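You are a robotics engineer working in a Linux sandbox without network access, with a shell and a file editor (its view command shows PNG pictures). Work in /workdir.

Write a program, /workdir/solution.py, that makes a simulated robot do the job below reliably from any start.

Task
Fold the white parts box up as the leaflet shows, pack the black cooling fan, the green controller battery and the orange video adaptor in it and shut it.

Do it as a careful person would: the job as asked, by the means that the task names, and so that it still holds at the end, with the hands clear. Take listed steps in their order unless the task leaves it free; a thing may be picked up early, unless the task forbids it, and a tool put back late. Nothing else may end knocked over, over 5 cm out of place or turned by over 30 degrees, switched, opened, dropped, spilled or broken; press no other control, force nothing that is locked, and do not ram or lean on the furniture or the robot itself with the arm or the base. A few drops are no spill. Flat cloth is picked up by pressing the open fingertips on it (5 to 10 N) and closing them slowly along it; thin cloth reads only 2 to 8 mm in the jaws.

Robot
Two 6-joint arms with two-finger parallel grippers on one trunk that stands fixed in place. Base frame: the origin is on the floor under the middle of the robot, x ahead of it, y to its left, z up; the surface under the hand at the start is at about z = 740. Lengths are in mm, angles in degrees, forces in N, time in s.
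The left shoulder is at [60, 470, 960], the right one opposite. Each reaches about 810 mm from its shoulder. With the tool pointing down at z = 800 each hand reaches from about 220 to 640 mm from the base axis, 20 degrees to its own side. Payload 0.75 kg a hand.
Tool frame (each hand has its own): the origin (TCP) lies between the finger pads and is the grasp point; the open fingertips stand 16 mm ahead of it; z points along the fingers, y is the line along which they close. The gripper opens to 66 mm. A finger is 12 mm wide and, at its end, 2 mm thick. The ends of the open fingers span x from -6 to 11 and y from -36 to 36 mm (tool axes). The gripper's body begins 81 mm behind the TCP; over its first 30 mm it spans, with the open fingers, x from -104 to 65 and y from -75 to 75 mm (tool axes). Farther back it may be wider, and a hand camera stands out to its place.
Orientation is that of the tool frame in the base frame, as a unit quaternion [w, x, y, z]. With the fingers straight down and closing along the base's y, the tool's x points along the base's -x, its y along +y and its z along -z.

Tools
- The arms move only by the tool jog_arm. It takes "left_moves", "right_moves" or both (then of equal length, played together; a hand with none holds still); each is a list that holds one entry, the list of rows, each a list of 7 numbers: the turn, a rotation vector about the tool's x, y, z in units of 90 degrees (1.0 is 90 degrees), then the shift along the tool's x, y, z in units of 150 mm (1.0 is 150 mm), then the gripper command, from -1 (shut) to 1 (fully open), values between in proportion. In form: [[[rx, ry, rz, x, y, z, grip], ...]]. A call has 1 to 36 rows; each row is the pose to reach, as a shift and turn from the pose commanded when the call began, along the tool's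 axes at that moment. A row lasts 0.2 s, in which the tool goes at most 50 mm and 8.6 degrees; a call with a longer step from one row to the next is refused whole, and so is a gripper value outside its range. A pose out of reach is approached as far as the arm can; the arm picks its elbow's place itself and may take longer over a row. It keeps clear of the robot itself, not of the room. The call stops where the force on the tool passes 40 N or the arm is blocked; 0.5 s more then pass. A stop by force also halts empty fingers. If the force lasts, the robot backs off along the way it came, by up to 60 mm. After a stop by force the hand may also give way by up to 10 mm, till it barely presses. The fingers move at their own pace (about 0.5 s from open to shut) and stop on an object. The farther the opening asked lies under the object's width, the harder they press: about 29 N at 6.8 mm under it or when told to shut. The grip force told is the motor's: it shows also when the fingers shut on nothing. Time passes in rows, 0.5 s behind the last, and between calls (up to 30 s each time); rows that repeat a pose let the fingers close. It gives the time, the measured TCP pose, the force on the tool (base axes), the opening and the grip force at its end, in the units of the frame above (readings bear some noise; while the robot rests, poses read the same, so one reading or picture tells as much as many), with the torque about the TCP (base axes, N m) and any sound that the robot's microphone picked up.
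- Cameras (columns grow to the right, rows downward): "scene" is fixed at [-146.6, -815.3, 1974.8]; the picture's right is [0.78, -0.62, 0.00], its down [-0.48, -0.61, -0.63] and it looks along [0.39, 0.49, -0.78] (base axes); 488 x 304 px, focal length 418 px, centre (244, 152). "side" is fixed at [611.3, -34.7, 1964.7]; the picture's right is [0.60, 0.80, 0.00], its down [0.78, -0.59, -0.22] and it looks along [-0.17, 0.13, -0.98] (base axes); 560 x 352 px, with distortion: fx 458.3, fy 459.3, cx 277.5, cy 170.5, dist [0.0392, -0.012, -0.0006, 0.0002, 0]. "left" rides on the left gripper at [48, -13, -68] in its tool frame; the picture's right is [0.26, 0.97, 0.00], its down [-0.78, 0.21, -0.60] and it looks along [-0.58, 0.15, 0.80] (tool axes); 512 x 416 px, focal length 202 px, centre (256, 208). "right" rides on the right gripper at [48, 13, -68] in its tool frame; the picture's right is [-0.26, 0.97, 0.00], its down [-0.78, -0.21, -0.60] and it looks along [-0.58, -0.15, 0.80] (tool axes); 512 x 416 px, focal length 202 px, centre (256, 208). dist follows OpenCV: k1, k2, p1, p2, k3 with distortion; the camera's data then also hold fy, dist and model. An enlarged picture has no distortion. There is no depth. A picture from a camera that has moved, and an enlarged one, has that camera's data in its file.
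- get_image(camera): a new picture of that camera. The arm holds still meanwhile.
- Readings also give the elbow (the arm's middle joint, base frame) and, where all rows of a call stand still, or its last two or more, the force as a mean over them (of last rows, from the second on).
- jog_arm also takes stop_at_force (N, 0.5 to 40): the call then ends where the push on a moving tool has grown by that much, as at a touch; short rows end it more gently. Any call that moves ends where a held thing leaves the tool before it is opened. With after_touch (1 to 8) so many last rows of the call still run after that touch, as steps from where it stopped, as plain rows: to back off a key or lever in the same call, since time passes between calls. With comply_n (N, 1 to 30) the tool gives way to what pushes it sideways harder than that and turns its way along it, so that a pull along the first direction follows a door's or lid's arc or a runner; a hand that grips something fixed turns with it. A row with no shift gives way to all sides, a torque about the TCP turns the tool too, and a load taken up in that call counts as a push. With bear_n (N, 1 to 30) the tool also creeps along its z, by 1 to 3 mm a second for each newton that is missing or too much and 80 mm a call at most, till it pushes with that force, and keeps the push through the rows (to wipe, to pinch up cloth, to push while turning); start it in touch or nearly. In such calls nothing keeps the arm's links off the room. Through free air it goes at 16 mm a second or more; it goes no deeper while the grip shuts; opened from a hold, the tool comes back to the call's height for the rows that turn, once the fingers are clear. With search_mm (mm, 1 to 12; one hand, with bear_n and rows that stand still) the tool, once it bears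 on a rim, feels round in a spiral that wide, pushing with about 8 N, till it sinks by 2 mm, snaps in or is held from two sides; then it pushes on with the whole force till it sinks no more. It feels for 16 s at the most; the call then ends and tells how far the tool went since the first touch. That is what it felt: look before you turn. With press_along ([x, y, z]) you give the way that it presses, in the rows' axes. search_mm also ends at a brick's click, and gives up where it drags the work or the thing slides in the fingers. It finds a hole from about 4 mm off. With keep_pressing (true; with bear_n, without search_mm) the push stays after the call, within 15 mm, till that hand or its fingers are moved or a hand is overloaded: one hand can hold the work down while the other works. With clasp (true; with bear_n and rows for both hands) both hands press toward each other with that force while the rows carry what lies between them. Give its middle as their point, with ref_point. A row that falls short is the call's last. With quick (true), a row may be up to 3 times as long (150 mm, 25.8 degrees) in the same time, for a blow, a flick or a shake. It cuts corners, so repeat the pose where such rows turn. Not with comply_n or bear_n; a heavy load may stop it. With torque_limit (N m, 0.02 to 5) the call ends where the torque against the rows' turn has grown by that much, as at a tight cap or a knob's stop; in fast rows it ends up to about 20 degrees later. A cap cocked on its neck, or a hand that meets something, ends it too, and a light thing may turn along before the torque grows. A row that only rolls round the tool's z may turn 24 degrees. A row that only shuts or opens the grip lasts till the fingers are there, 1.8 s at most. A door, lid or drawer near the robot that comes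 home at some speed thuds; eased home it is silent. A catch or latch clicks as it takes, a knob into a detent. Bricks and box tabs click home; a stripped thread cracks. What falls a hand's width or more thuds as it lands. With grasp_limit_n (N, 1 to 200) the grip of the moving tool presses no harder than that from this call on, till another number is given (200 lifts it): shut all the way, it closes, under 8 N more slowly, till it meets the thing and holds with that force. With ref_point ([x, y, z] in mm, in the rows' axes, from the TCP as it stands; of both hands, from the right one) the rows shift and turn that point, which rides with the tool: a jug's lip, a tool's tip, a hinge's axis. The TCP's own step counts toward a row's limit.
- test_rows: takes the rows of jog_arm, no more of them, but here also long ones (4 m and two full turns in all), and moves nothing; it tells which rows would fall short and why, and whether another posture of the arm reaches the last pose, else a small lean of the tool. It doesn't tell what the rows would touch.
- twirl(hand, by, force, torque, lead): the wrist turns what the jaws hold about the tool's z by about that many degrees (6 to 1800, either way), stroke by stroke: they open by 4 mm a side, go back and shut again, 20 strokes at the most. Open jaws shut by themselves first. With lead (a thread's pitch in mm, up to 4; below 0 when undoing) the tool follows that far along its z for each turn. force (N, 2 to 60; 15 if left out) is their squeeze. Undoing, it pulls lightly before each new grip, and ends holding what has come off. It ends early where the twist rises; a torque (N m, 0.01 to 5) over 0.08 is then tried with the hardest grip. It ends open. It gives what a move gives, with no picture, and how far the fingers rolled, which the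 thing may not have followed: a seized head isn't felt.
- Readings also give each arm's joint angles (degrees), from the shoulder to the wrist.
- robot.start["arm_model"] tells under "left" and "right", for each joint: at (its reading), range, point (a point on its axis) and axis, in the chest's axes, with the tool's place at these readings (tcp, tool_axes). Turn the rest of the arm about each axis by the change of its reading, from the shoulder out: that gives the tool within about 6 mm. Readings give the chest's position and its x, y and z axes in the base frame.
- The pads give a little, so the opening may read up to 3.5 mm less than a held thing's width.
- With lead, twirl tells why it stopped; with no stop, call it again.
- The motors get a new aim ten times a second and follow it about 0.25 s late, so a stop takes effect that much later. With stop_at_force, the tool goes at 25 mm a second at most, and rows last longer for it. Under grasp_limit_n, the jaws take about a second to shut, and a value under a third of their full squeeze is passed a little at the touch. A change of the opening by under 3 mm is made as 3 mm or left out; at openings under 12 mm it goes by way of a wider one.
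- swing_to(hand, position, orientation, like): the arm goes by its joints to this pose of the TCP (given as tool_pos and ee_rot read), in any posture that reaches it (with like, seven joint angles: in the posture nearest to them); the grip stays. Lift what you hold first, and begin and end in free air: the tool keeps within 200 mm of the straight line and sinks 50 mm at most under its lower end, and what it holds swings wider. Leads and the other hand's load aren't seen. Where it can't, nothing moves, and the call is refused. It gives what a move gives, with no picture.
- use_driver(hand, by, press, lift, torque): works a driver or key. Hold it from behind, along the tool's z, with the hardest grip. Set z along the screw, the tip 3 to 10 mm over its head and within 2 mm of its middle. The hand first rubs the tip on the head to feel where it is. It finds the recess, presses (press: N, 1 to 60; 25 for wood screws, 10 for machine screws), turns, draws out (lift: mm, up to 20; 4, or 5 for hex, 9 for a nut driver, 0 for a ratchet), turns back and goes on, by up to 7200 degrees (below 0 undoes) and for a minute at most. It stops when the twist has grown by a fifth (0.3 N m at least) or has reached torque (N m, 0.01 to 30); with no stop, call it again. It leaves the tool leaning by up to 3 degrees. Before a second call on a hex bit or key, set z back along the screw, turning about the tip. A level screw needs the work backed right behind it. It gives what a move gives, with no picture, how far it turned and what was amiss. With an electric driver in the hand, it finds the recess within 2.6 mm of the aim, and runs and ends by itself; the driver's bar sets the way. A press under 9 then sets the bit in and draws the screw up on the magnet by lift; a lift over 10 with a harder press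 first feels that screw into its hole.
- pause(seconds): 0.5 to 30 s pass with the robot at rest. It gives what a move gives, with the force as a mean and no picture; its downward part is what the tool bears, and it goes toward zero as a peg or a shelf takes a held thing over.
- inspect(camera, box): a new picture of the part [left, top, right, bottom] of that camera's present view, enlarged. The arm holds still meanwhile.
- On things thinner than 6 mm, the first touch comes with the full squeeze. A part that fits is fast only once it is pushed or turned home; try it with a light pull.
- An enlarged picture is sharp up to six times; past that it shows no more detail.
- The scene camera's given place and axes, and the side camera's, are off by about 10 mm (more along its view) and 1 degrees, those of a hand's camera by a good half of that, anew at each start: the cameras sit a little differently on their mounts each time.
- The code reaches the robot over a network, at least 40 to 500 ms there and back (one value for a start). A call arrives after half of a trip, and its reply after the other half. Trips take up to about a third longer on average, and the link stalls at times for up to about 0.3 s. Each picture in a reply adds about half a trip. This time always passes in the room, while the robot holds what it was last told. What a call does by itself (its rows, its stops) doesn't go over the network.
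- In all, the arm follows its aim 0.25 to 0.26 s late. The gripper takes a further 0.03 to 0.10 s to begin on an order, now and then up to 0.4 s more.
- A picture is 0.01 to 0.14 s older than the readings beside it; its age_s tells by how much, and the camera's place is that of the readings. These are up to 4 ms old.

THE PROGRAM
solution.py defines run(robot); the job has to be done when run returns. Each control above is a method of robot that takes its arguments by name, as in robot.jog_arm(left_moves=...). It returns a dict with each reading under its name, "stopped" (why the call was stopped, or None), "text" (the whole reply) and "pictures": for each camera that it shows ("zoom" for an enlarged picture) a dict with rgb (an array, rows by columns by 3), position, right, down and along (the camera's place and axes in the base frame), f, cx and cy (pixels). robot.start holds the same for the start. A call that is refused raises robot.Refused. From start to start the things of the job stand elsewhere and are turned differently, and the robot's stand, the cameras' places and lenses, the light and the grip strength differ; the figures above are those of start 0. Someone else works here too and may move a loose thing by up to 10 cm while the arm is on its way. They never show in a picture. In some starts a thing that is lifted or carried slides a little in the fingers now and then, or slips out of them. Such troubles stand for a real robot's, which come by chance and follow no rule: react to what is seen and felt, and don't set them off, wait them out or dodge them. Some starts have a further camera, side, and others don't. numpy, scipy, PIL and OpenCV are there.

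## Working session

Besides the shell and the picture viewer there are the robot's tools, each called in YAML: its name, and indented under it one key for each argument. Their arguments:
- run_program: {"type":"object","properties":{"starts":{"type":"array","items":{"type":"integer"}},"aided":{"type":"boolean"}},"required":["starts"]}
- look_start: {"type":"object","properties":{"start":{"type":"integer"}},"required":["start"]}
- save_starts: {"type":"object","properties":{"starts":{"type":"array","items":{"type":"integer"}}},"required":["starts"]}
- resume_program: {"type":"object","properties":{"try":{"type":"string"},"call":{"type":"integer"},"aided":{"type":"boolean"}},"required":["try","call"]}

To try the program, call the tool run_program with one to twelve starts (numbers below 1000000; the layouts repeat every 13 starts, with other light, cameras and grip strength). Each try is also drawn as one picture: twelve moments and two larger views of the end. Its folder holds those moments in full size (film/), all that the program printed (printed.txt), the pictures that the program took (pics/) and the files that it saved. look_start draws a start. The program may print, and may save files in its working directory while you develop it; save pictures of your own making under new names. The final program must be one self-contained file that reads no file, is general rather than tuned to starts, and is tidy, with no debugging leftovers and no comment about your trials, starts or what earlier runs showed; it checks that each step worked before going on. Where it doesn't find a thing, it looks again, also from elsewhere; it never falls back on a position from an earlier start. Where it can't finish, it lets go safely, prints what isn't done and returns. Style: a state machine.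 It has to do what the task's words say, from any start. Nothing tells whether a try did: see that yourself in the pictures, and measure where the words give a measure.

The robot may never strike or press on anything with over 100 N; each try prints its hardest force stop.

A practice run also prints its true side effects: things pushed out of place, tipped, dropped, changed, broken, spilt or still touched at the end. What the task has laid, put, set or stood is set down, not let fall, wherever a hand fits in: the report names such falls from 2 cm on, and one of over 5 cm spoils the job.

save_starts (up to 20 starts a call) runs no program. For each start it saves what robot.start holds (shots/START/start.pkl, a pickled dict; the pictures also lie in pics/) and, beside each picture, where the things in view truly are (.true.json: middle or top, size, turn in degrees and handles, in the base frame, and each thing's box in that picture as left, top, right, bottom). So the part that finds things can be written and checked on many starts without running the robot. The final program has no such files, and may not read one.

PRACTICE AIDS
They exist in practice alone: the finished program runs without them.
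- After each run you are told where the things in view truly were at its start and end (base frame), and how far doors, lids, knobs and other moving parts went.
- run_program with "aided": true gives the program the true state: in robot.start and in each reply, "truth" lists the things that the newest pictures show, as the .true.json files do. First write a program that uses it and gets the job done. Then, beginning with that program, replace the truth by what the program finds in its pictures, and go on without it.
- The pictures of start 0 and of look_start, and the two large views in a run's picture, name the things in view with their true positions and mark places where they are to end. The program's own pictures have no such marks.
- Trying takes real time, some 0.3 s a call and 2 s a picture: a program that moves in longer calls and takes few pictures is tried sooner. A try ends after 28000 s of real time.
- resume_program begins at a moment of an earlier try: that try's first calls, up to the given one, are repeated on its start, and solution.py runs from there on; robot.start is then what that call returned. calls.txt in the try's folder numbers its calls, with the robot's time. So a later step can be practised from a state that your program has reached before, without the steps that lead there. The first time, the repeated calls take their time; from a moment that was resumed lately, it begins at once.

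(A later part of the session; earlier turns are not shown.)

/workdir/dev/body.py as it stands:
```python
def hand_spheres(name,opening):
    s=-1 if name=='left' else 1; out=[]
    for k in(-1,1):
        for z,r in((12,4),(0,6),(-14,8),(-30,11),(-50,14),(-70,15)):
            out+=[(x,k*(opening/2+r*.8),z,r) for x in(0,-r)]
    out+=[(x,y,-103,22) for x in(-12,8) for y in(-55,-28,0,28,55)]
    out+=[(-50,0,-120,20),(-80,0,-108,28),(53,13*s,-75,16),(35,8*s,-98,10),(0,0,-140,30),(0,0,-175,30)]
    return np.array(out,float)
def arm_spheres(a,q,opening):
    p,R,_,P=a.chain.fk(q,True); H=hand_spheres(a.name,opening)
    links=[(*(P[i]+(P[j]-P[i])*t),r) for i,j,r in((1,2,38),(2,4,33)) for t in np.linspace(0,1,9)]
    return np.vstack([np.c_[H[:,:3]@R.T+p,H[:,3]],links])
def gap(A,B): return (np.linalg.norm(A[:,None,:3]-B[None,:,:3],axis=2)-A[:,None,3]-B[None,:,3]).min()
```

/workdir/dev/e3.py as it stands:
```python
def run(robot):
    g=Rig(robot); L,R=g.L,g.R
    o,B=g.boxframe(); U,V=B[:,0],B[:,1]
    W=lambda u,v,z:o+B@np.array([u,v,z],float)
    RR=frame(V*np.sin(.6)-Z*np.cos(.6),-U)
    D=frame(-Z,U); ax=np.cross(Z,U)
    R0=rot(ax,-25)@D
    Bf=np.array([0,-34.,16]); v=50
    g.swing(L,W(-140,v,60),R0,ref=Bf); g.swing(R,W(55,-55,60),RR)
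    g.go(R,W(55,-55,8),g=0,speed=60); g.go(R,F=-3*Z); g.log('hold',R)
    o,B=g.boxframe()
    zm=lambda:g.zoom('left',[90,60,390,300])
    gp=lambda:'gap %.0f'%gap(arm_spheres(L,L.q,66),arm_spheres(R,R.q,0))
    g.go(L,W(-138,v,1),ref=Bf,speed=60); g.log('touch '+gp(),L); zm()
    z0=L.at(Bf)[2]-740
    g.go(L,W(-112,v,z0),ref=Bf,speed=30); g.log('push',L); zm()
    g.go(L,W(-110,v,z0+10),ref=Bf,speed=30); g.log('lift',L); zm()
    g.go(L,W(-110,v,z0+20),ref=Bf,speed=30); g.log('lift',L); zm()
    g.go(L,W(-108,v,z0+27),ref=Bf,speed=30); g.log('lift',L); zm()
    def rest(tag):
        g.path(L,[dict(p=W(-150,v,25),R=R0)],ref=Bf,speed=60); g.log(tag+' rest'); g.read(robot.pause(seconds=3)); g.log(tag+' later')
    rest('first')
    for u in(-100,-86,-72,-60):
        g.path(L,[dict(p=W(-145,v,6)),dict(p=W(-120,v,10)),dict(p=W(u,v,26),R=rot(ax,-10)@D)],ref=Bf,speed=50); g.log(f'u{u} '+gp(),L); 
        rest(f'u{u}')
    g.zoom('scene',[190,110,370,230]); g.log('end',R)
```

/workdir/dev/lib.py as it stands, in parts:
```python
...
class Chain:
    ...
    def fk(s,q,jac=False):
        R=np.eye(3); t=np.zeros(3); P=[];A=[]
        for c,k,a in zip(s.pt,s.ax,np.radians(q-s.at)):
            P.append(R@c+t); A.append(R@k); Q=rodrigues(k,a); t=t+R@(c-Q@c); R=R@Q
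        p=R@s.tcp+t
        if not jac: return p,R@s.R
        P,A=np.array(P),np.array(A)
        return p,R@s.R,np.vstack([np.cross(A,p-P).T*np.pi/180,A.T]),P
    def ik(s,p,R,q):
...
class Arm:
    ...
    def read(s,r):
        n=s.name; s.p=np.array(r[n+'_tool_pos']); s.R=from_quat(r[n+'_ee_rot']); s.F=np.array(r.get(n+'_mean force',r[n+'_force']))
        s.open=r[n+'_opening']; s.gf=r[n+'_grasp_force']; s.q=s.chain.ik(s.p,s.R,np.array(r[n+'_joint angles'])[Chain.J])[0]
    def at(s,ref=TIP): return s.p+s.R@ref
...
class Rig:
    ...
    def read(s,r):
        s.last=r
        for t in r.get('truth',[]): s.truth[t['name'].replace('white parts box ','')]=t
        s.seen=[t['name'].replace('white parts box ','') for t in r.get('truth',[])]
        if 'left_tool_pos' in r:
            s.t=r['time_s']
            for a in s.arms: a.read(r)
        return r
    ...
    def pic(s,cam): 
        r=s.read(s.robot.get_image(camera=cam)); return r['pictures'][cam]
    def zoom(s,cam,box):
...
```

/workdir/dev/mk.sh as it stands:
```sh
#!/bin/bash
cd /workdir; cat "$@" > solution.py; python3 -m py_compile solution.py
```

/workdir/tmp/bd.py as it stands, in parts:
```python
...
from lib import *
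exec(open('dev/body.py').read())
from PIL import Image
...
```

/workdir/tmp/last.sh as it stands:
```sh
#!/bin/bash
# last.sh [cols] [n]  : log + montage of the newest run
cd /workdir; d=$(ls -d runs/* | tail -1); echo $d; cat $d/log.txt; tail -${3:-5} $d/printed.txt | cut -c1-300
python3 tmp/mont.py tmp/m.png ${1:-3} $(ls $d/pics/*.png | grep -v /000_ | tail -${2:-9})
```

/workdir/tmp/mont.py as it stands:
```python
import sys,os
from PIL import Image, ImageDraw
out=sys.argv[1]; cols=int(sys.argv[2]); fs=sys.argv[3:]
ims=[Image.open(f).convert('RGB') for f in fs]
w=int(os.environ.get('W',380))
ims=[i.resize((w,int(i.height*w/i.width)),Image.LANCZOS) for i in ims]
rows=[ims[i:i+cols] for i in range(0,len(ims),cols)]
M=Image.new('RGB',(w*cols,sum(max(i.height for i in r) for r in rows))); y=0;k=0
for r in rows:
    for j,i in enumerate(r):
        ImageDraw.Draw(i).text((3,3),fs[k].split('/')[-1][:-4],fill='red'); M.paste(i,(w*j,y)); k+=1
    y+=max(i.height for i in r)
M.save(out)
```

run_program:
  starts: [1]
  aided: true

```text
start 1: the program ran to its end; ended at 54 s after 29 calls; force stops 0; side effects: none; picture: runs/013_start1/film.png
truly, at the start (base frame, mm): white parts box middle [445.0, 85.0, 741.0], turned 8.0 degrees; black cooling fan middle [330.0, -191.0, 748.0], turned -58.0 degrees; white parts box inside top [445.0, 86.0, 743.0], turned 8.0 degrees; green controller battery middle [455.0, -177.0, 748.0], turned 96.0 degrees; orange video adaptor middle [597.0, -122.0, 748.0], turned -104.0 degrees; white parts box left side middle [337.0, 69.0, 741.0], turned to 0.0 degrees (shut 90.0, open 0.0); white parts box left back ear middle [323.0, 167.0, 741.0], turned to 0.0 degrees (shut 90.0, open 0.0); white parts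 box left front ear middle [351.0, -32.0, 741.0], turned to -0.0 degrees (shut 90.0, open 0.0); white parts box back wall middle [431.0, 183.0, 741.0], turned to -0.0 degrees (shut 90.0, open 0.0); white parts box front wall middle [459.0, -14.0, 741.0], turned to -0.0 degrees (shut 90.0, open 0.0); white parts box wall top middle [463.0, -39.0, 741.0], turned to -0.0 degrees (shut 90.0, open 0.0); white parts box left lid wing middle [319.0, 265.0, 741.0], turned to 0.0 degrees (shut 90.0, open 0.0); white parts box inner wall middle [466.0, -65.0, 741.0], turned to 0.0 degrees (shut 90.0, open 0.0); white parts box lid middle [418.0, 276.0, 741.0], turned to 0.0 degrees (shut 90.0, open 0.0); white parts box right side middle [553.0, 100.0, 741.0], turned to 0.0 degrees (shut 90.0, open 0.0); white parts box right back ear middle [539.0, 198.0, 741.0], turned to 0.0 degrees (shut 90.0, open 0.0)
truly, at the end (base frame, mm): white parts box middle [461.0, 87.0, 742.0], turned 8.0 degrees; black cooling fan middle [330.0, -191.0, 748.0], turned -58.0 degrees; white parts box inside top [461.0, 88.0, 743.0], turned 8.0 degrees; green controller battery middle [455.0, -177.0, 748.0], turned 96.0 degrees; orange video adaptor middle [597.0, -122.0, 748.0], turned -104.0 degrees; white parts box front wall middle [474.0, -12.0, 742.0], turned to 0.0 degrees (shut 90.0, open 0.0); white parts box wall top middle [478.0, -37.0, 742.0], turned to -0.0 degrees (shut 90.0, open 0.0); white parts box left side middle [353.0, 72.0, 742.0], turned to -0.0 degrees (shut 90.0, open 0.0); white parts box left back ear middle [339.0, 170.0, 742.0], turned to 0.0 degrees (shut 90.0, open 0.0); white parts box right front ear middle [583.0, 1.0, 742.0], turned to 0.0 degrees (shut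 90.0, open 0.0); white parts box inner wall middle [481.0, -62.0, 742.0], turned to -0.0 degrees (shut 90.0, open 0.0); white parts box right side middle [569.0, 102.0, 742.0], turned to -0.0 degrees (shut 90.0, open 0.0); white parts box left front ear middle [367.0, -29.0, 742.0], turned to 0.0 degrees (shut 90.0, open 0.0); white parts box left lid wing middle [336.0, 268.0, 742.0], turned to -0.0 degrees (shut 90.0, open 0.0); white parts box back wall middle [447.0, 185.0, 742.0], turned to -0.0 degrees (shut 90.0, open 0.0); white parts box right back ear middle [555.0, 199.0, 742.0], turned to 0.0 degrees (shut 90.0, open 0.0)
truly, parts that move: white parts box left side turns from 90 (shut) to 0 (open) degrees: 0 at the start, 0 to 0 on the way, -0 at the end; white parts box left back ear turns from 90 (shut) to 0 (open) degrees: 0 at the start, 0 to 0 on the way, 0 at the end; white parts box left front ear turns from 90 (shut) to 0 (open) degrees: -0 at the start, -0 to -0 on the way, 0 at the end; white parts box back wall turns from 90 (shut) to 0 (open) degrees: -0 at the start, -0 to -0 on the way, -0 at the end; white parts box front wall turns from 90 (shut) to 0 (open) degrees: -0 at the start, -0 to -0 on the way, 0 at the end; white parts box wall top turns from 90 (shut) to 0 (open) degrees: -0 at the start, -0 to -0 on the way, -0 at the end; white parts box left lid wing turns from 90 (shut) to 0 (open) degrees: 0 at the start, 0 to 0 on the way, -0 at the end; white parts box inner wall turns from 90 (shut) to 0 (open) degrees: 0 at the start, 0 to 0 on the way, -0 at the end
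```

```bash
/workdir/tmp/last.sh
```

```text
runs/013_start1
   !! right hand out of reach, approached as far as the arm can: row 3 (row 3: joint 2 at its end (1 is at the shoulder); short by 7.0 mm and 1.0 degrees)
6s hold: box [445.0, 85.0, 741.0] 8.0 t0 {} | r tip [503.6  34.6 781.9] err [-3.6 -3.6 33.9] rot [ 0.2 -0.5  0.1] F [-14.9 -11.3   7.1] op 0.0 gf 22.5
8s touch gap 129: box [445.0, 85.0, 741.0] 8.0 t0 {} | l tip [331.3 121.3 756. ] err [-0.6  1.7  0.6] rot [ 0.1  0.1 -0.2] F [-3.7  4.1  7.9] op 66.1 gf 0.0
10s push: box [460.0, 86.0, 742.0] 8.0 t0 {} | l tip [357.5 121.6 756.8] err [-0.2 -1.6  0.7] rot [-0.2  0.2 -0.1] F [-4.5  7.6  3.2] op 66.1 gf 0.1
11s lift: box [461.0, 87.0, 742.0] 8.0 t0 {} | l tip [359.6 123.2 763.3] err [-0.1 -0.3 -2.8] rot [ 0.   0.1 -0. ] F [ 0.   0.5 -6.7] op 66.1 gf 0.0
12s lift: box [461.0, 87.0, 742.0] 8.0 t0 {} | l tip [360.  122.8 773.8] err [ 0.4 -0.6 -2.3] rot [-0.1  0.   0.2] F [ 1.3 -0.2 -7.3] op 66.1 gf 0.1
14s lift: box [461.0, 87.0, 742.0] 8.0 t0 {} | l tip [360.9 123.5 781.2] err [-0.7 -0.3 -1.8] rot [0.1 0.  0.1] F [ 0.3  0.9 -7.2] op 66.1 gf 0.1
16s first rest: box [461.0, 87.0, 742.0] 8.0 t0 {}
19s first later: box [461.0, 87.0, 742.0] 8.0 t0 {}
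22s u-100 gap 71: box [461.0, 87.0, 742.0] 8.0 t0 {} | l tip [373.1 125.8 773.5] err [1.  0.5 1.5] rot [-0.3 -0.3 -0.2] F [-5.2  6.9  1.5] op 66.1 gf 0.1
24s u-100 rest: box [461.0, 87.0, 742.0] 8.0 t0 {}
27s u-100 later: box [461.0, 87.0, 742.0] 8.0 t0 {}
30s u-86 gap 60: box [461.0, 87.0, 742.0] 8.0 t0 {} | l tip [387.2 126.6 771.9] err [ 1.2 -0.6 -0.1] rot [ 0.  -0.2  0.2] F [-6.4  6.8  2.8] op 66.1 gf 0.0
32s u-86 rest: box [461.0, 87.0, 742.0] 8.0 t0 {}
35s u-86 later: box [461.0, 87.0, 742.0] 8.0 t0 {}
38s u-72 gap 53: box [461.0, 87.0, 742.0] 8.0 t0 {} | l tip [399.6 128.8 773.2] err [-0.3 -0.4  1.3] rot [ 0.  -0.   0.2] F [-7.2  7.3  2.5] op 66.1 gf 0.1
41s u-72 rest: box [461.0, 87.0, 742.0] 8.0 t0 {}
44s u-72 later: box [461.0, 87.0, 742.0] 8.0 t0 {}
47s u-60 gap 48: box [461.0, 87.0, 742.0] 8.0 t0 {} | l tip [413.4 131.3 772.7] err [1.7 0.5 0.8] rot [-0.4  0.   0. ] F [-6.9  8.   2.4] op 66.1 gf 0.2
50s u-60 rest: box [461.0, 87.0, 742.0] 8.0 t0 {}
53s u-60 later: box [461.0, 87.0, 742.0] 8.0 t0 {}
53s end: box [461.0, 87.0, 742.0] 8.0 t0 {} | r tip [504.4  33.4 781.6] err [-2.8 -4.8 33.6] rot [ 0.2 -0.5  0.1] F [-11.9  -9.8   6. ] op 0.0 gf 23.1
```

View /workdir/tmp/m.png

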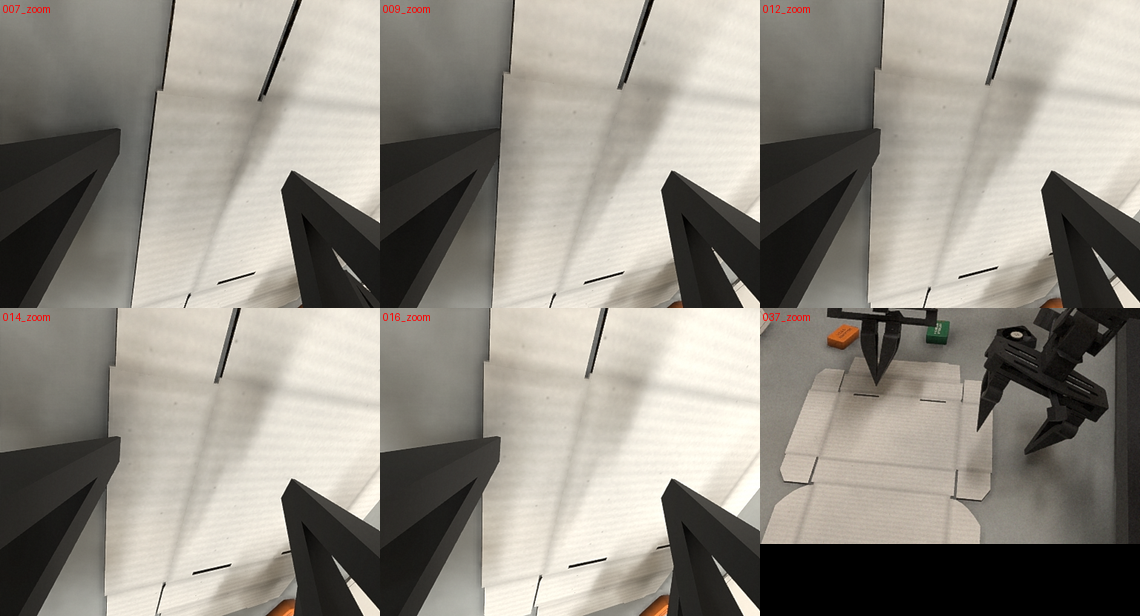

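```bash
cd /workdir; cat > dev/dry.py <<'E'
"""dry run of solution.py against a kinematic stand-in: joint limits and clearances"""
import sys,os,json,glob,pickle,numpy as np
os.chdir('/workdir'); ns={}; exec(open('dev/lib.py').read()+open('dev/body.py').read(),ns)
Arm,rotvec,from_rotvec,to_quat,from_quat,arm_spheres,gap,Chain=[ns[k] for k in'Arm rotvec from_rotvec to_quat from_quat arm_spheres gap Chain'.split()]
class Fake:
    class Refused(Exception): pass
    def __init__(s,n):
        s.start=pickle.load(open(f'shots/{n}/start.pkl','rb')); T={}
        for f in glob.glob(f'shots/{n}/pics/*.true.json'):
            for t in json.load(open(f))['things']: T[t['name']]=t
        s.start['truth']=list(T.values()); s.A={h:Arm(h,s.start) for h in('left','right')}; s.t=0; s.n=0
    def reply(s):
        r=dict(s.start); r['time_s']=round(s.t,1); r['text']=''; r['pictures']={**s.start['pictures'],'zoom':s.start['pictures']['scene']}
        for h,a in s.A.items():
            p,R=a.chain.fk(a.q+[0,.8,.45,0,0,0]); r[h+'_tool_pos']=list(p); r[h+'_ee_rot']=to_quat(R); r[h+'_opening']=a.g; r[h+'_joint angles']=list(np.insert(a.q,2,0))
        return r
    def check(s,W):
        S={h:arm_spheres(a,a.q+[0,.8,.45,0,0,0],a.g) for h,a in s.A.items()}
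        def w(k,v):
            if k not in W or v<W[k]: W[k]=round(float(v),1)
        d=gap(*S.values())
        if d<20: w('arms',d)
        for h,a in s.A.items():
            m=np.minimum(a.q-a.chain.lim[:,0],a.chain.lim[:,1]-a.q)
            if m.min()<2: w(f'{h} joint{m.argmin()}',m.min())
            P=S[h]; b=P[24:]; d=(b[:,2]-b[:,3]).min()-740
            if d<15: w(h+' table',d)
            P=P[:-18]; d=(np.hypot(np.maximum(P[:,0]-180,0),np.maximum(P[:,2]-835,0))-P[:,3]).min()
            if d<15: w(h+' stand',d)
    def jog_arm(s,**k):
        s.n+=1; W={}; rows={h:k[h+'_moves'][0] for h in s.A if h+'_moves' in k}; base={h:(a.cp,a.cR) for h,a in s.A.items()}
        for i in range(len(next(iter(rows.values())))):
            for h,v in rows.items():
                a=s.A[h]; p0,R0=base[h]; r=np.array(v[i]); p=p0+R0@r[3:6]*150; R=R0@from_rotvec(r[:3]*90); m=3 if k.get('quick') else 1
                if np.linalg.norm(p-a.cp)>50*m or np.linalg.norm(rotvec(R@a.cR.T))>8.6*m: W['step']=i
                a.cp,a.cR,a.g=p,R,(r[6]+1)*33; a.q,e=a.chain.ik(p,R,a.q)
                if e>1: W[h+' reach']=round(e)
            s.check(W); s.t+=.2
        s.t+=.7
        if W: print('call',s.n,W,'after',(sys.modules['sol'].LOG or [''])[-1][:40])
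        return s.reply()
    def swing_to(s,hand,position,orientation,like=None):
        s.n+=1; a=s.A[hand]; a.cp,a.cR=np.array(position),from_quat(orientation); a.q,e=a.chain.ik(a.cp,a.cR,a.q if like is None else np.array(like)[Chain.J]); W={}; s.check(W); s.t+=2
        if W or e>1: print('swing',s.n,W,e)
        return s.reply()
    def __getattr__(s,name):
        def f(**k): s.n+=1; return s.reply()
        return f
import types
m=types.ModuleType('sol'); sys.modules['sol']=m; exec(open('solution.py').read(),m.__dict__)
for n in sys.argv[1:]:
    f=Fake(int(n)); os.chdir('tmp'); m.run(f); os.chdir('..'); print('start',n,'calls',f.n,'time %.0f'%f.t)
E
sed -i 's/RR=frame(V\*np.sin(.6)-Z\*np.cos(.6),-U)/d=unit(V+.25*U); RR=frame(d*np.sin(.8)-Z*np.cos(.8),np.cross(Z,d))/; s/W(55,-55,/W(25,-55,/g; s/v=50/v=55/' dev/e3.py; dev/mk.sh dev/lib.py dev/body.py dev/e3.py; python3 dev/dry.py 1
```

```text
call 4 {'right table': 14.2} after 
call 5 {'right table': 14.2} after 7s hold: box [445.0, 85.0, 741.0] 8.0 t0
call 7 {'right table': 14.2} after 8s touch gap 97: box [445.0, 85.0, 741.0
call 9 {'right table': 14.2} after 10s push: box [445.0, 85.0, 741.0] 8.0 t
call 11 {'right table': 14.2} after 11s lift: box [445.0, 85.0, 741.0] 8.0 t
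call 13 {'right table': 14.2} after 12s lift: box [445.0, 85.0, 741.0] 8.0 t
call 15 {'right table': 14.2} after 13s lift: box [445.0, 85.0, 741.0] 8.0 t
call 17 {'right table': 14.2} after 15s first later: box [445.0, 85.0, 741.0
call 18 {'right table': 14.2} after 17s u-100 gap 62: box [445.0, 85.0, 741.
call 20 {'right table': 14.2} after 19s u-100 later: box [445.0, 85.0, 741.0
call 21 {'right table': 14.2} after 21s u-86 gap 52: box [445.0, 85.0, 741.0
call 23 {'right table': 14.2} after 23s u-86 later: box [445.0, 85.0, 741.0]
call 24 {'right table': 14.2} after 26s u-72 gap 41: box [445.0, 85.0, 741.0
call 26 {'right table': 14.2} after 28s u-72 later: box [445.0, 85.0, 741.0]
call 27 {'right table': 14.2} after 31s u-60 gap 32: box [445.0, 85.0, 741.0
start 1 calls 29 time 34
```

run_program:
  starts: [1]
  aided: true

```text
start 1: the program ran to its end; ended at 54 s after 29 calls; force stops 0; side effects: parts box is still touched; picture: runs/014_start1/film.png
truly, at the start (base frame, mm): white parts box middle [445.0, 85.0, 741.0], turned 8.0 degrees; black cooling fan middle [330.0, -191.0, 748.0], turned -58.0 degrees; white parts box inside top [445.0, 86.0, 743.0], turned 8.0 degrees; green controller battery middle [455.0, -177.0, 748.0], turned 96.0 degrees; orange video adaptor middle [597.0, -122.0, 748.0], turned -104.0 degrees; white parts box left side middle [337.0, 69.0, 741.0], turned to 0.0 degrees (shut 90.0, open 0.0); white parts box left back ear middle [323.0, 167.0, 741.0], turned to 0.0 degrees (shut 90.0, open 0.0); white parts box left front ear middle [351.0, -32.0, 741.0], turned to -0.0 degrees (shut 90.0, open 0.0); white parts box back wall middle [431.0, 183.0, 741.0], turned to -0.0 degrees (shut 90.0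, open 0.0); white parts box front wall middle [459.0, -14.0, 741.0], turned to -0.0 degrees (shut 90.0, open 0.0); white parts box wall top middle [463.0, -39.0, 741.0], turned to -0.0 degrees (shut 90.0, open 0.0); white parts box left lid wing middle [319.0, 265.0, 741.0], turned to 0.0 degrees (shut 90.0, open 0.0); white parts box inner wall middle [466.0, -65.0, 741.0], turned to 0.0 degrees (shut 90.0, open 0.0); white parts box lid middle [418.0, 276.0, 741.0], turned to 0.0 degrees (shut 90.0, open 0.0); white parts box right side middle [553.0, 100.0, 741.0], turned to 0.0 degrees (shut 90.0, open 0.0); white parts box right back ear middle [539.0, 198.0, 741.0], turned to 0.0 degrees (shut 90.0, open 0.0)
truly, at the end (base frame, mm): white parts box middle [456.0, 91.0, 741.0], turned 5.0 degrees; black cooling fan middle [330.0, -191.0, 748.0], turned -58.0 degrees; white parts box inside top [456.0, 92.0, 743.0], turned 5.0 degrees; green controller battery middle [455.0, -177.0, 748.0], turned 96.0 degrees; orange video adaptor middle [597.0, -122.0, 748.0], turned -104.0 degrees; white parts box front wall middle [465.0, -8.0, 742.0], turned to 0.0 degrees (shut 90.0, open 0.0); white parts box wall top middle [468.0, -34.0, 742.0], turned to -0.0 degrees (shut 90.0, open 0.0); white parts box left side middle [347.0, 80.0, 742.0], turned to 0.8 degrees (shut 90.0, open 0.0); white parts box left back ear middle [338.0, 179.0, 742.0], turned to 0.0 degrees (shut 90.0, open 0.0); white parts box inner wall middle [470.0, -59.0, 742.0], turned to -0.0 degrees (shut 90.0, open 0.0); white parts box right front ear middle [574.0, 0.0, 742.0], turned to 0.0 degrees (shut 90.0, open 0.0); white parts box right side middle [565.0, 101.0, 742.0], turned to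 0.0 degrees (shut 90.0, open 0.0); white parts box left front ear middle [357.0, -21.0, 742.0], turned to 0.0 degrees (shut 90.0, open 0.0); white parts box back wall middle [447.0, 190.0, 741.0], turned to 0.0 degrees (shut 90.0, open 0.0); white parts box left lid wing middle [339.0, 277.0, 742.0], turned to 0.0 degrees (shut 90.0, open 0.0); white parts box right back ear middle [555.0, 199.0, 742.0], turned to 0.0 degrees (shut 90.0, open 0.0)
truly, parts that move: white parts box left side turns from 90 (shut) to 0 (open) degrees: 0 at the start, 0 to 0.8 on the way, 0.8 at the end; white parts box left back ear turns from 90 (shut) to 0 (open) degrees: 0 at the start, 0 to 0 on the way, 0 at the end; white parts box left front ear turns from 90 (shut) to 0 (open) degrees: -0 at the start, -0 to -0 on the way, 0 at the end; white parts box back wall turns from 90 (shut) to 0 (open) degrees: -0 at the start, -0 to -0 on the way, 0 at the end; white parts box front wall turns from 90 (shut) to 0 (open) degrees: -0 at the start, -0 to -0 on the way, 0 at the end; white parts box wall top turns from 90 (shut) to 0 (open) degrees: -0 at the start, -0 to -0 on the way, -0 at the end; white parts box left lid wing turns from 90 (shut) to 0 (open) degrees: 0 at the start, 0 to 0 on the way, 0 at the end; white parts box inner wall turns from 90 (shut) to 0 (open) degrees: 0 at the start, 0 to 0 on the way, -0 at the end
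```

```bash
/workdir/tmp/last.sh
```

```text
runs/014_start1
7s hold: box [449.0, 90.0, 741.0] 8.0 t0 {} | r tip [481.5  39.2 761.1] err [ 4.1  5.2 13.1] rot [ 1.2 -0.9  0.1] F [-9.  -8.4 13.8] op 0.0 gf 23.0
8s touch gap 97: box [449.0, 90.0, 741.0] 8.0 t0 {} | l tip [334.1 129.9 755.9] err [-1.1  0.3  0.5] rot [ 0.2  0.  -0.2] F [-1.5 -0.7  7.4] op 66.1 gf 0.0
10s push: box [453.0, 90.0, 741.0] 7.0 t0 {} | l tip [351.9 127.7 756. ] err [-9.  -5.5  0.1] rot [-0.3  0.3 -0.9] F [-7.9  6.1  4.2] op 66.1 gf 0.1
12s lift: box [456.0, 90.0, 741.0] 5.0 t0 {'left side': 0.8} | l tip [362.6 133.4 764.6] err [-0.3 -0.  -1.3] rot [-0.  0. -0.] F [ 0.3  1.7 -6.8] op 66.1 gf 0.0
13s lift: box [456.0, 90.0, 741.0] 5.0 t0 {'left side': 0.8} | l tip [362.8 133.  773.8] err [-0.1 -0.4 -2.1] rot [-0.   0.  -0.1] F [ 0.2  0.6 -7.8] op 66.1 gf 0.0
14s lift: box [456.0, 90.0, 741.0] 5.0 t0 {'left side': 0.8} | l tip [365. 134. 781.] err [ 0.1  0.3 -1.9] rot [-0.  0. -0.] F [ 0.7  0.  -7.6] op 66.1 gf 0.1
16s first rest: box [456.0, 90.0, 741.0] 5.0 t0 {'left side': 0.8}
20s first later: box [456.0, 90.0, 741.0] 5.0 t0 {'left side': 0.8}
22s u-100 gap 63: box [456.0, 90.0, 741.0] 5.0 t0 {'left side': 0.8} | l tip [376.1 135.4 772.4] err [0.7 0.1 0.5] rot [-0.1 -0.3 -0.1] F [-5.5  6.8  2.7] op 66.1 gf 0.0
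24s u-100 rest: box [456.0, 90.0, 741.0] 5.0 t0 {'left side': 0.8}
28s u-100 later: box [456.0, 90.0, 741.0] 5.0 t0 {'left side': 0.8}
30s u-86 gap 57: box [456.0, 90.0, 741.0] 5.0 t0 {'left side': 0.8} | l tip [390.  138.3 772.1] err [0.7 1.1 0.1] rot [ 0.  -0.2  0.2] F [-6.   6.7  1.5] op 66.1 gf 0.0
32s u-86 rest: box [456.0, 90.0, 741.0] 5.0 t0 {'left side': 0.8}
36s u-86 later: box [456.0, 91.0, 741.0] 5.0 t0 {'left side': 0.8}
39s u-72 gap 45: box [456.0, 91.0, 741.0] 5.0 t0 {'left side': 0.8} | l tip [405.  139.4 772.5] err [1.8 0.3 0.6] rot [ 0.1 -0.3  0.1] F [-5.9  7.4  2.4] op 66.1 gf 0.0
41s u-72 rest: box [456.0, 91.0, 741.0] 5.0 t0 {'left side': 0.8}
45s u-72 later: box [456.0, 91.0, 741.0] 5.0 t0 {'left side': 0.8}
48s u-60 gap 37: box [456.0, 91.0, 741.0] 5.0 t0 {'left side': 0.8} | l tip [415.5 140.4 772.9] err [ 0.4 -0.3  1. ] rot [-0.1 -0.  -0.2] F [-6.7  7.5  2.6] op 66.1 gf 0.1
50s u-60 rest: box [456.0, 91.0, 741.0] 5.0 t0 {'left side': 0.8}
54s u-60 later: box [456.0, 91.0, 741.0] 5.0 t0 {'left side': 0.8}
54s end: box [456.0, 91.0, 741.0] 5.0 t0 {'left side': 0.8} | r tip [485.8  38.9 761. ] err [ 8.4  4.8 13. ] rot [ 1.3 -1.2 -0.4] F [-1.3 -2.1 10.1] op 0.0 gf 22.9
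```

View /workdir/tmp/m.png

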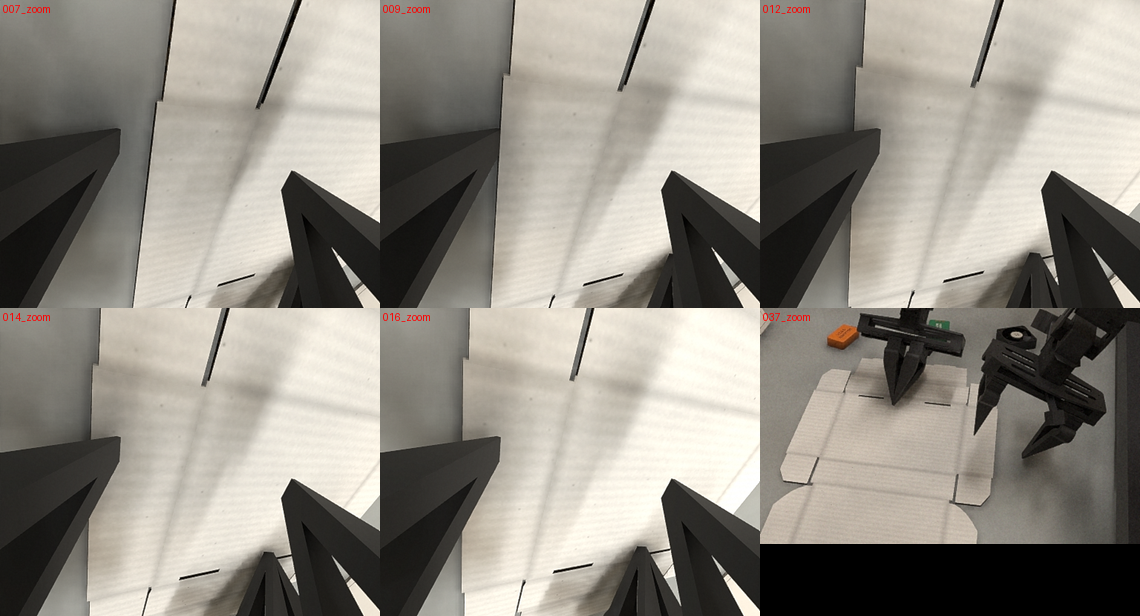

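```bash
cd /workdir; ls; ls dev tmp runs; cat dev/lib.py; cat dev/model.py
```

```text
__pycache__
dev
pics
runs
shots
solution.py
start0
tmp
dev:
body.py
dry.py
e1.py
e2.py
e3.py
e4.py
kin.py
lib.py
mk.sh
model.py

runs:
002_start0
003_start7
004_start1
005_start1
006_start1
007_start1
008_start1
009_start1
009_start6
010_start1
011_start1
012_start1
013_start1
014_start1

tmp:
bd.py
chk.py
f0.png
f1.png
f2.png
f3.png
f4.png
f5.png
f6.png
f7.png
fr.py
fr2.py
geo.py
last.sh
log.txt
m.png
mont.py
ov.png
ov.py
pnp.py
rect.py
rect0.png
import numpy as np, cv2, time, pickle
from scipy.spatial.transform import Rotation as Rot
np.set_printoptions(precision=1,suppress=True,linewidth=200)
def unit(v):
    v=np.asarray(v,float); return v/np.linalg.norm(v)
def rot(axis,deg): return Rot.from_rotvec(unit(axis)*np.radians(deg)).as_matrix()
def rotvec(R): return np.degrees(Rot.from_matrix(R).as_rotvec())
def from_rotvec(v): return Rot.from_rotvec(np.radians(v)).as_matrix()
def from_quat(q): return Rot.from_quat([q[1],q[2],q[3],q[0]]).as_matrix()
def to_quat(R):
    q=Rot.from_matrix(R).as_quat(); return [float(q[3]),float(q[0]),float(q[1]),float(q[2])]
X,Y,Z=np.eye(3)
def frame(z,y):
    z=unit(z); y=unit(np.asarray(y,float)-z*np.dot(y,z)); return np.column_stack([np.cross(y,z),y,z])
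TIP=np.array([0,0,16.])
def rodrigues(k,a):
    K=np.array([[0,-k[2],k[1]],[k[2],0,-k[0]],[-k[1],k[0],0]]); return np.eye(3)+np.sin(a)*K+(1-np.cos(a))*(K@K)
class Chain:
    J=[0,1,3,4,5,6]
    def __init__(s,m,chest):
        s.at=np.array(m['at'])[s.J]; s.lim=np.array(m['range'])[s.J]; s.pt=np.array(m['point'])[s.J]+chest
        s.ax=np.array([unit(m['axis'][j]) for j in s.J]); s.tcp=np.array(m['tcp'])+chest
        U,_,V=np.linalg.svd(np.array(m['tool_axes']).T); s.R=U@V
    def fk(s,q,jac=False):
        R=np.eye(3); t=np.zeros(3); P=[];A=[]
        for c,k,a in zip(s.pt,s.ax,np.radians(q-s.at)):
            P.append(R@c+t); A.append(R@k); Q=rodrigues(k,a); t=t+R@(c-Q@c); R=R@Q
        p=R@s.tcp+t
        if not jac: return p,R@s.R
        P,A=np.array(P),np.array(A)
        return p,R@s.R,np.vstack([np.cross(A,p-P).T*np.pi/180,A.T]),P
    def ik(s,p,R,q):
        q=np.array(q,float)
        for _ in range(40):
            p1,R1,J,_=s.fk(q,True); e=np.r_[p-p1,rotvec(R@R1.T)]
            if np.abs(e).max()<.01: break
            w=np.array([1,1,1,3,3,3.]); Jw=J*w[:,None]
            d=np.linalg.solve(Jw.T@Jw+1e-3*np.eye(6),Jw.T@(e*w)); q+=d*min(1,15/np.abs(d).max())
        return q,np.abs(e).max()

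FRICTION=np.array([.12,.6,.47,.25,.25,.2])
STIFF=np.array([43,265,227,10.4,37,10.4])
class Arm:
    def __init__(s,name,start):
        s.name=name; s.chain=Chain(start['arm_model'][name],np.array(start['chest position'])); s.read(start)
        s.cp,s.cR=s.p.copy(),s.R.copy(); s.g=float(np.clip(s.open,0,66))
        s.gp,s.gR,s.gq=s.p.copy(),s.R.copy(),s.q.copy(); s.side=np.zeros(6); s.trim=np.zeros(6); s.push=np.zeros(3)
    def read(s,r):
        n=s.name; s.p=np.array(r[n+'_tool_pos']); s.R=from_quat(r[n+'_ee_rot']); s.F=np.array(r.get(n+'_mean force',r[n+'_force']))
        s.open=r[n+'_opening']; s.gf=r[n+'_grasp_force']; s.q=s.chain.ik(s.p,s.R,np.array(r[n+'_joint angles'])[Chain.J])[0]
    def at(s,ref=TIP): return s.p+s.R@ref
    def goal(s,ref=TIP): return s.gp+s.gR@ref
    def aim(s,p,R,push,relax=False):
        q,miss=s.chain.ik(p+push,R,s.gq)
        if miss>1: print('unreachable',s.name,p,miss)
        s.side=np.zeros(6) if relax else np.clip(s.side+(q-s.gq)/.08,-1,1)
        s.gp,s.gR,s.gq,s.push=p,R,q,push
        _,_,J,_=s.chain.fk(q,True); lever=J[:3]*180/np.pi/1000
        sag=np.array([0,.25-1.4*lever[2,1],.45,0,0,0])
        return s.chain.fk(q-sag+FRICTION*s.side+s.trim)
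    def line(s,keys,speed=150,turn=38,ref=TIP):
        """keys: dicts p,R,g,F (,n) of the ref point"""
        R0,g0,F0=s.gR,s.g,s.push; p0=s.goal(ref); out=[]
        for key in keys:
            p=np.asarray(key.get('p',p0),float); R=key.get('R',R0); g=key.get('g',g0); F=np.asarray(key.get('F',F0),float)
            w=rotvec(R0.T@R); n=key.get('n') or int(max(1,np.ceil(max(np.linalg.norm(p-p0)/speed,np.linalg.norm(w)/turn)/0.2-1e-6)))
            for k in range(1,n+1):
                Rk=R0@from_rotvec(w*k/n); out.append((p0+(p-p0)*k/n-Rk@ref,Rk,g0+(g-g0)*k/n,F0+(F-F0)*k/n))
            p0,R0,g0,F0=p,R,g,F
        return out
class Rig:
    def __init__(s,robot):
        s.robot=robot; s.L=Arm('left',robot.start); s.R=Arm('right',robot.start); s.arms=[s.L,s.R]; s.truth={}
        s.read(robot.start)
    def read(s,r):
        s.last=r
        for t in r.get('truth',[]): s.truth[t['name'].replace('white parts box ','')]=t
        s.seen=[t['name'].replace('white parts box ','') for t in r.get('truth',[])]
        if 'left_tool_pos' in r:
            s.t=r['time_s']
            for a in s.arms: a.read(r)
        return r
    def play(s,paths,relax=False,**o):
        n=max(len(v) for v in paths.values()); cmds={}
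        for a,v in paths.items():
            v=v+[v[-1]]*(n-len(v)+relax)
            cmds[a]=[(*a.aim(p,R,F),g) for p,R,g,F in v]
            if relax: p,R,g,F=v[-1]; cmds[a].append((*a.aim(p,R,F,True),g))
        for i in range(0,len(cmds[a]),36):
            kw={a.name+'_moves':[[[*map(float,rotvec(a.cR.T@R)/90),*map(float,a.cR.T@(p-a.cp)/150),float(np.clip(g/33-1,-1,1))] for p,R,g in v[i:i+36]]] for a,v in cmds.items()}
            r=s.read(s.robot.jog_arm(**kw,**o))
            for a,v in cmds.items():
                a.cp,a.cR,a.g=v[i:i+36][-1]
                if r['stopped']: a.cp,a.cR=a.p.copy(),a.R.copy(); a.gp,a.gR,a.gq,a.push=a.p.copy(),a.R.copy(),a.q.copy(),np.zeros(3)
            odd=[l for l in r['text'].split('\n') if not l.startswith(('left_','right_','chest','time_s','left joints','right joints','stops so far'))]
            if odd: open('log.txt','a').write('   !! '+' | '.join(odd)[:400]+'\n')
            if r['stopped']: break
        return r
    def swing(s,a,p,R,ref=TIP):
        cp,cR=a.aim(np.asarray(p,float)-R@ref,R,np.zeros(3))
        s.read(s.robot.swing_to(hand=a.name,position=list(map(float,cp)),orientation=to_quat(cR))); a.cp,a.cR=cp,cR
    def go(s,a,p=None,R=None,g=None,F=None,n=None,speed=150,turn=34,ref=TIP,**o):
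        key={k:v for k,v in dict(p=p,R=R,g=g,F=F,n=n).items() if v is not None}
        return s.play({a:a.line([key],speed,turn,ref)},**o)
    def path(s,a,keys,speed=150,turn=34,ref=TIP,**o):
        return s.play({a:a.line(keys,speed,turn,ref)},**o)
    def pic(s,cam): 
        r=s.read(s.robot.get_image(camera=cam)); return r['pictures'][cam]
    def zoom(s,cam,box):
        r=s.read(s.robot.inspect(camera=cam,box=[int(b) for b in box])); return r['pictures']['zoom']
    def angles(s): return {k:t['now'] for k,t in s.truth.items() if 'now' in t and abs(t['now'])>0.5 and k in s.seen}
    def log(s,tag,a=None):
        b=s.truth.get('white parts box',{})
        m=f"{s.t:.0f}s {tag}: box {b.get('centre')} {b.get('yaw')} t{b.get('tilt')} {s.angles()}"
        if a: m+=f" | {a.name[0]} tip {a.at()} err {a.at()-a.goal()} rot {rotvec(a.R@a.gR.T)} F {a.F} op {a.open} gf {a.gf}"
        if s.last.get('stopped'): m+=' STOP '+s.last['stopped'][:90]
        LOG.append(m); open('log.txt','a').write(m+'\n')
    def boxframe(s):
        b=s.truth['white parts box']; return np.array([*b['centre'][:2],740.]),rot(Z,b['yaw'])
LOG=[]
CARD=2.8
def mirror(pts): return [(-u,v) for u,v in pts][::-1]
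def sym(pts): return pts+mirror(pts)
SIDE=[(86.5,-73.2),(131,-73.2),(131,73.2),(86.5,73.2)]
FEAR=[(89,-73.2),(89,-131.3),(119,-131.3),(129,-113),(129,-73.2)]
BEAR=[(129,73.2),(129,106.5),(118,125.6),(89,125.6),(89,73.2)]
WING=[(81.7,129),(91,133.5),(100,142),(110,155),(118.8,169),(118.8,244),(81.7,257.3)]
# name: parent, point on the crease, axis, outline (flat, anticlockwise)
PANELS={
 'floor':(None,(0,0),(1,0),sym([(86.5,-76.6),(86.5,76.6)])),
 'side+':('floor',(86.5,0),(0,-1),SIDE),'side-':('floor',(-86.5,0),(0,1),mirror(SIDE)),
 'fear+':('side+',(0,-73.2),(-1,0),FEAR),'fear-':('side-',(0,-73.2),(-1,0),mirror(FEAR)),
 'bear+':('side+',(0,73.2),(1,0),BEAR),'bear-':('side-',(0,73.2),(1,0),mirror(BEAR)),
 'front':('floor',(0,-76.6),(-1,0),sym([(86.5,-121.7),(86.5,-76.6)])),
 'top':('front',(0,-121.7),(-1,0),sym([(83.5,-128.4),(83.5,-121.7)])),
 'inner':('top',(0,-128.4),(-1,0),sym([(31,-171),(31.5,-174),(64,-174),(64.5,-171),(80.4,-171),(83.5,-128.4)])),
 'back':('floor',(0,76.6),(1,0),sym([(86,76.6),(86,121.7)])),
 'lid':('back',(0,121.7),(1,0),sym([(81.7,121.7),(81.7,264.8)])),
 'wing+':('lid',(81.7,0),(0,-1),WING),'wing-':('lid',(-81.7,0),(0,1),mirror(WING)),
 'flap':('lid',(0,264.8),(1,0),sym([(77,264.8),(65.5,301.3)])),
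}
SLOTS=[[(s*29.7,-72.5),(s*66.5,-72.5),(s*66.5,-67.5),(s*29.7,-67.5)][::-s] for s in(1,-1)]
def panel_frames(ang):
    T={}
    for n,(par,pt,ax,_) in PANELS.items():
        if par is None: T[n]=(np.eye(3),np.zeros(3)); continue
        R=rot([*ax,0],ang.get(n,0.)); c=np.array([*pt,CARD/2]); Rp,tp=T[par]
        T[n]=(Rp@R,Rp@(c-R@c)+tp)
    return T
TRUE_NAME={'side+':'right side','side-':'left side','fear+':'right front ear','fear-':'left front ear','bear+':'right back ear','bear-':'left back ear','front':'front wall','top':'wall top','inner':'inner wall','back':'back wall','lid':'lid','wing+':'right lid wing','wing-':'left lid wing','flap':'lid flap'}
```

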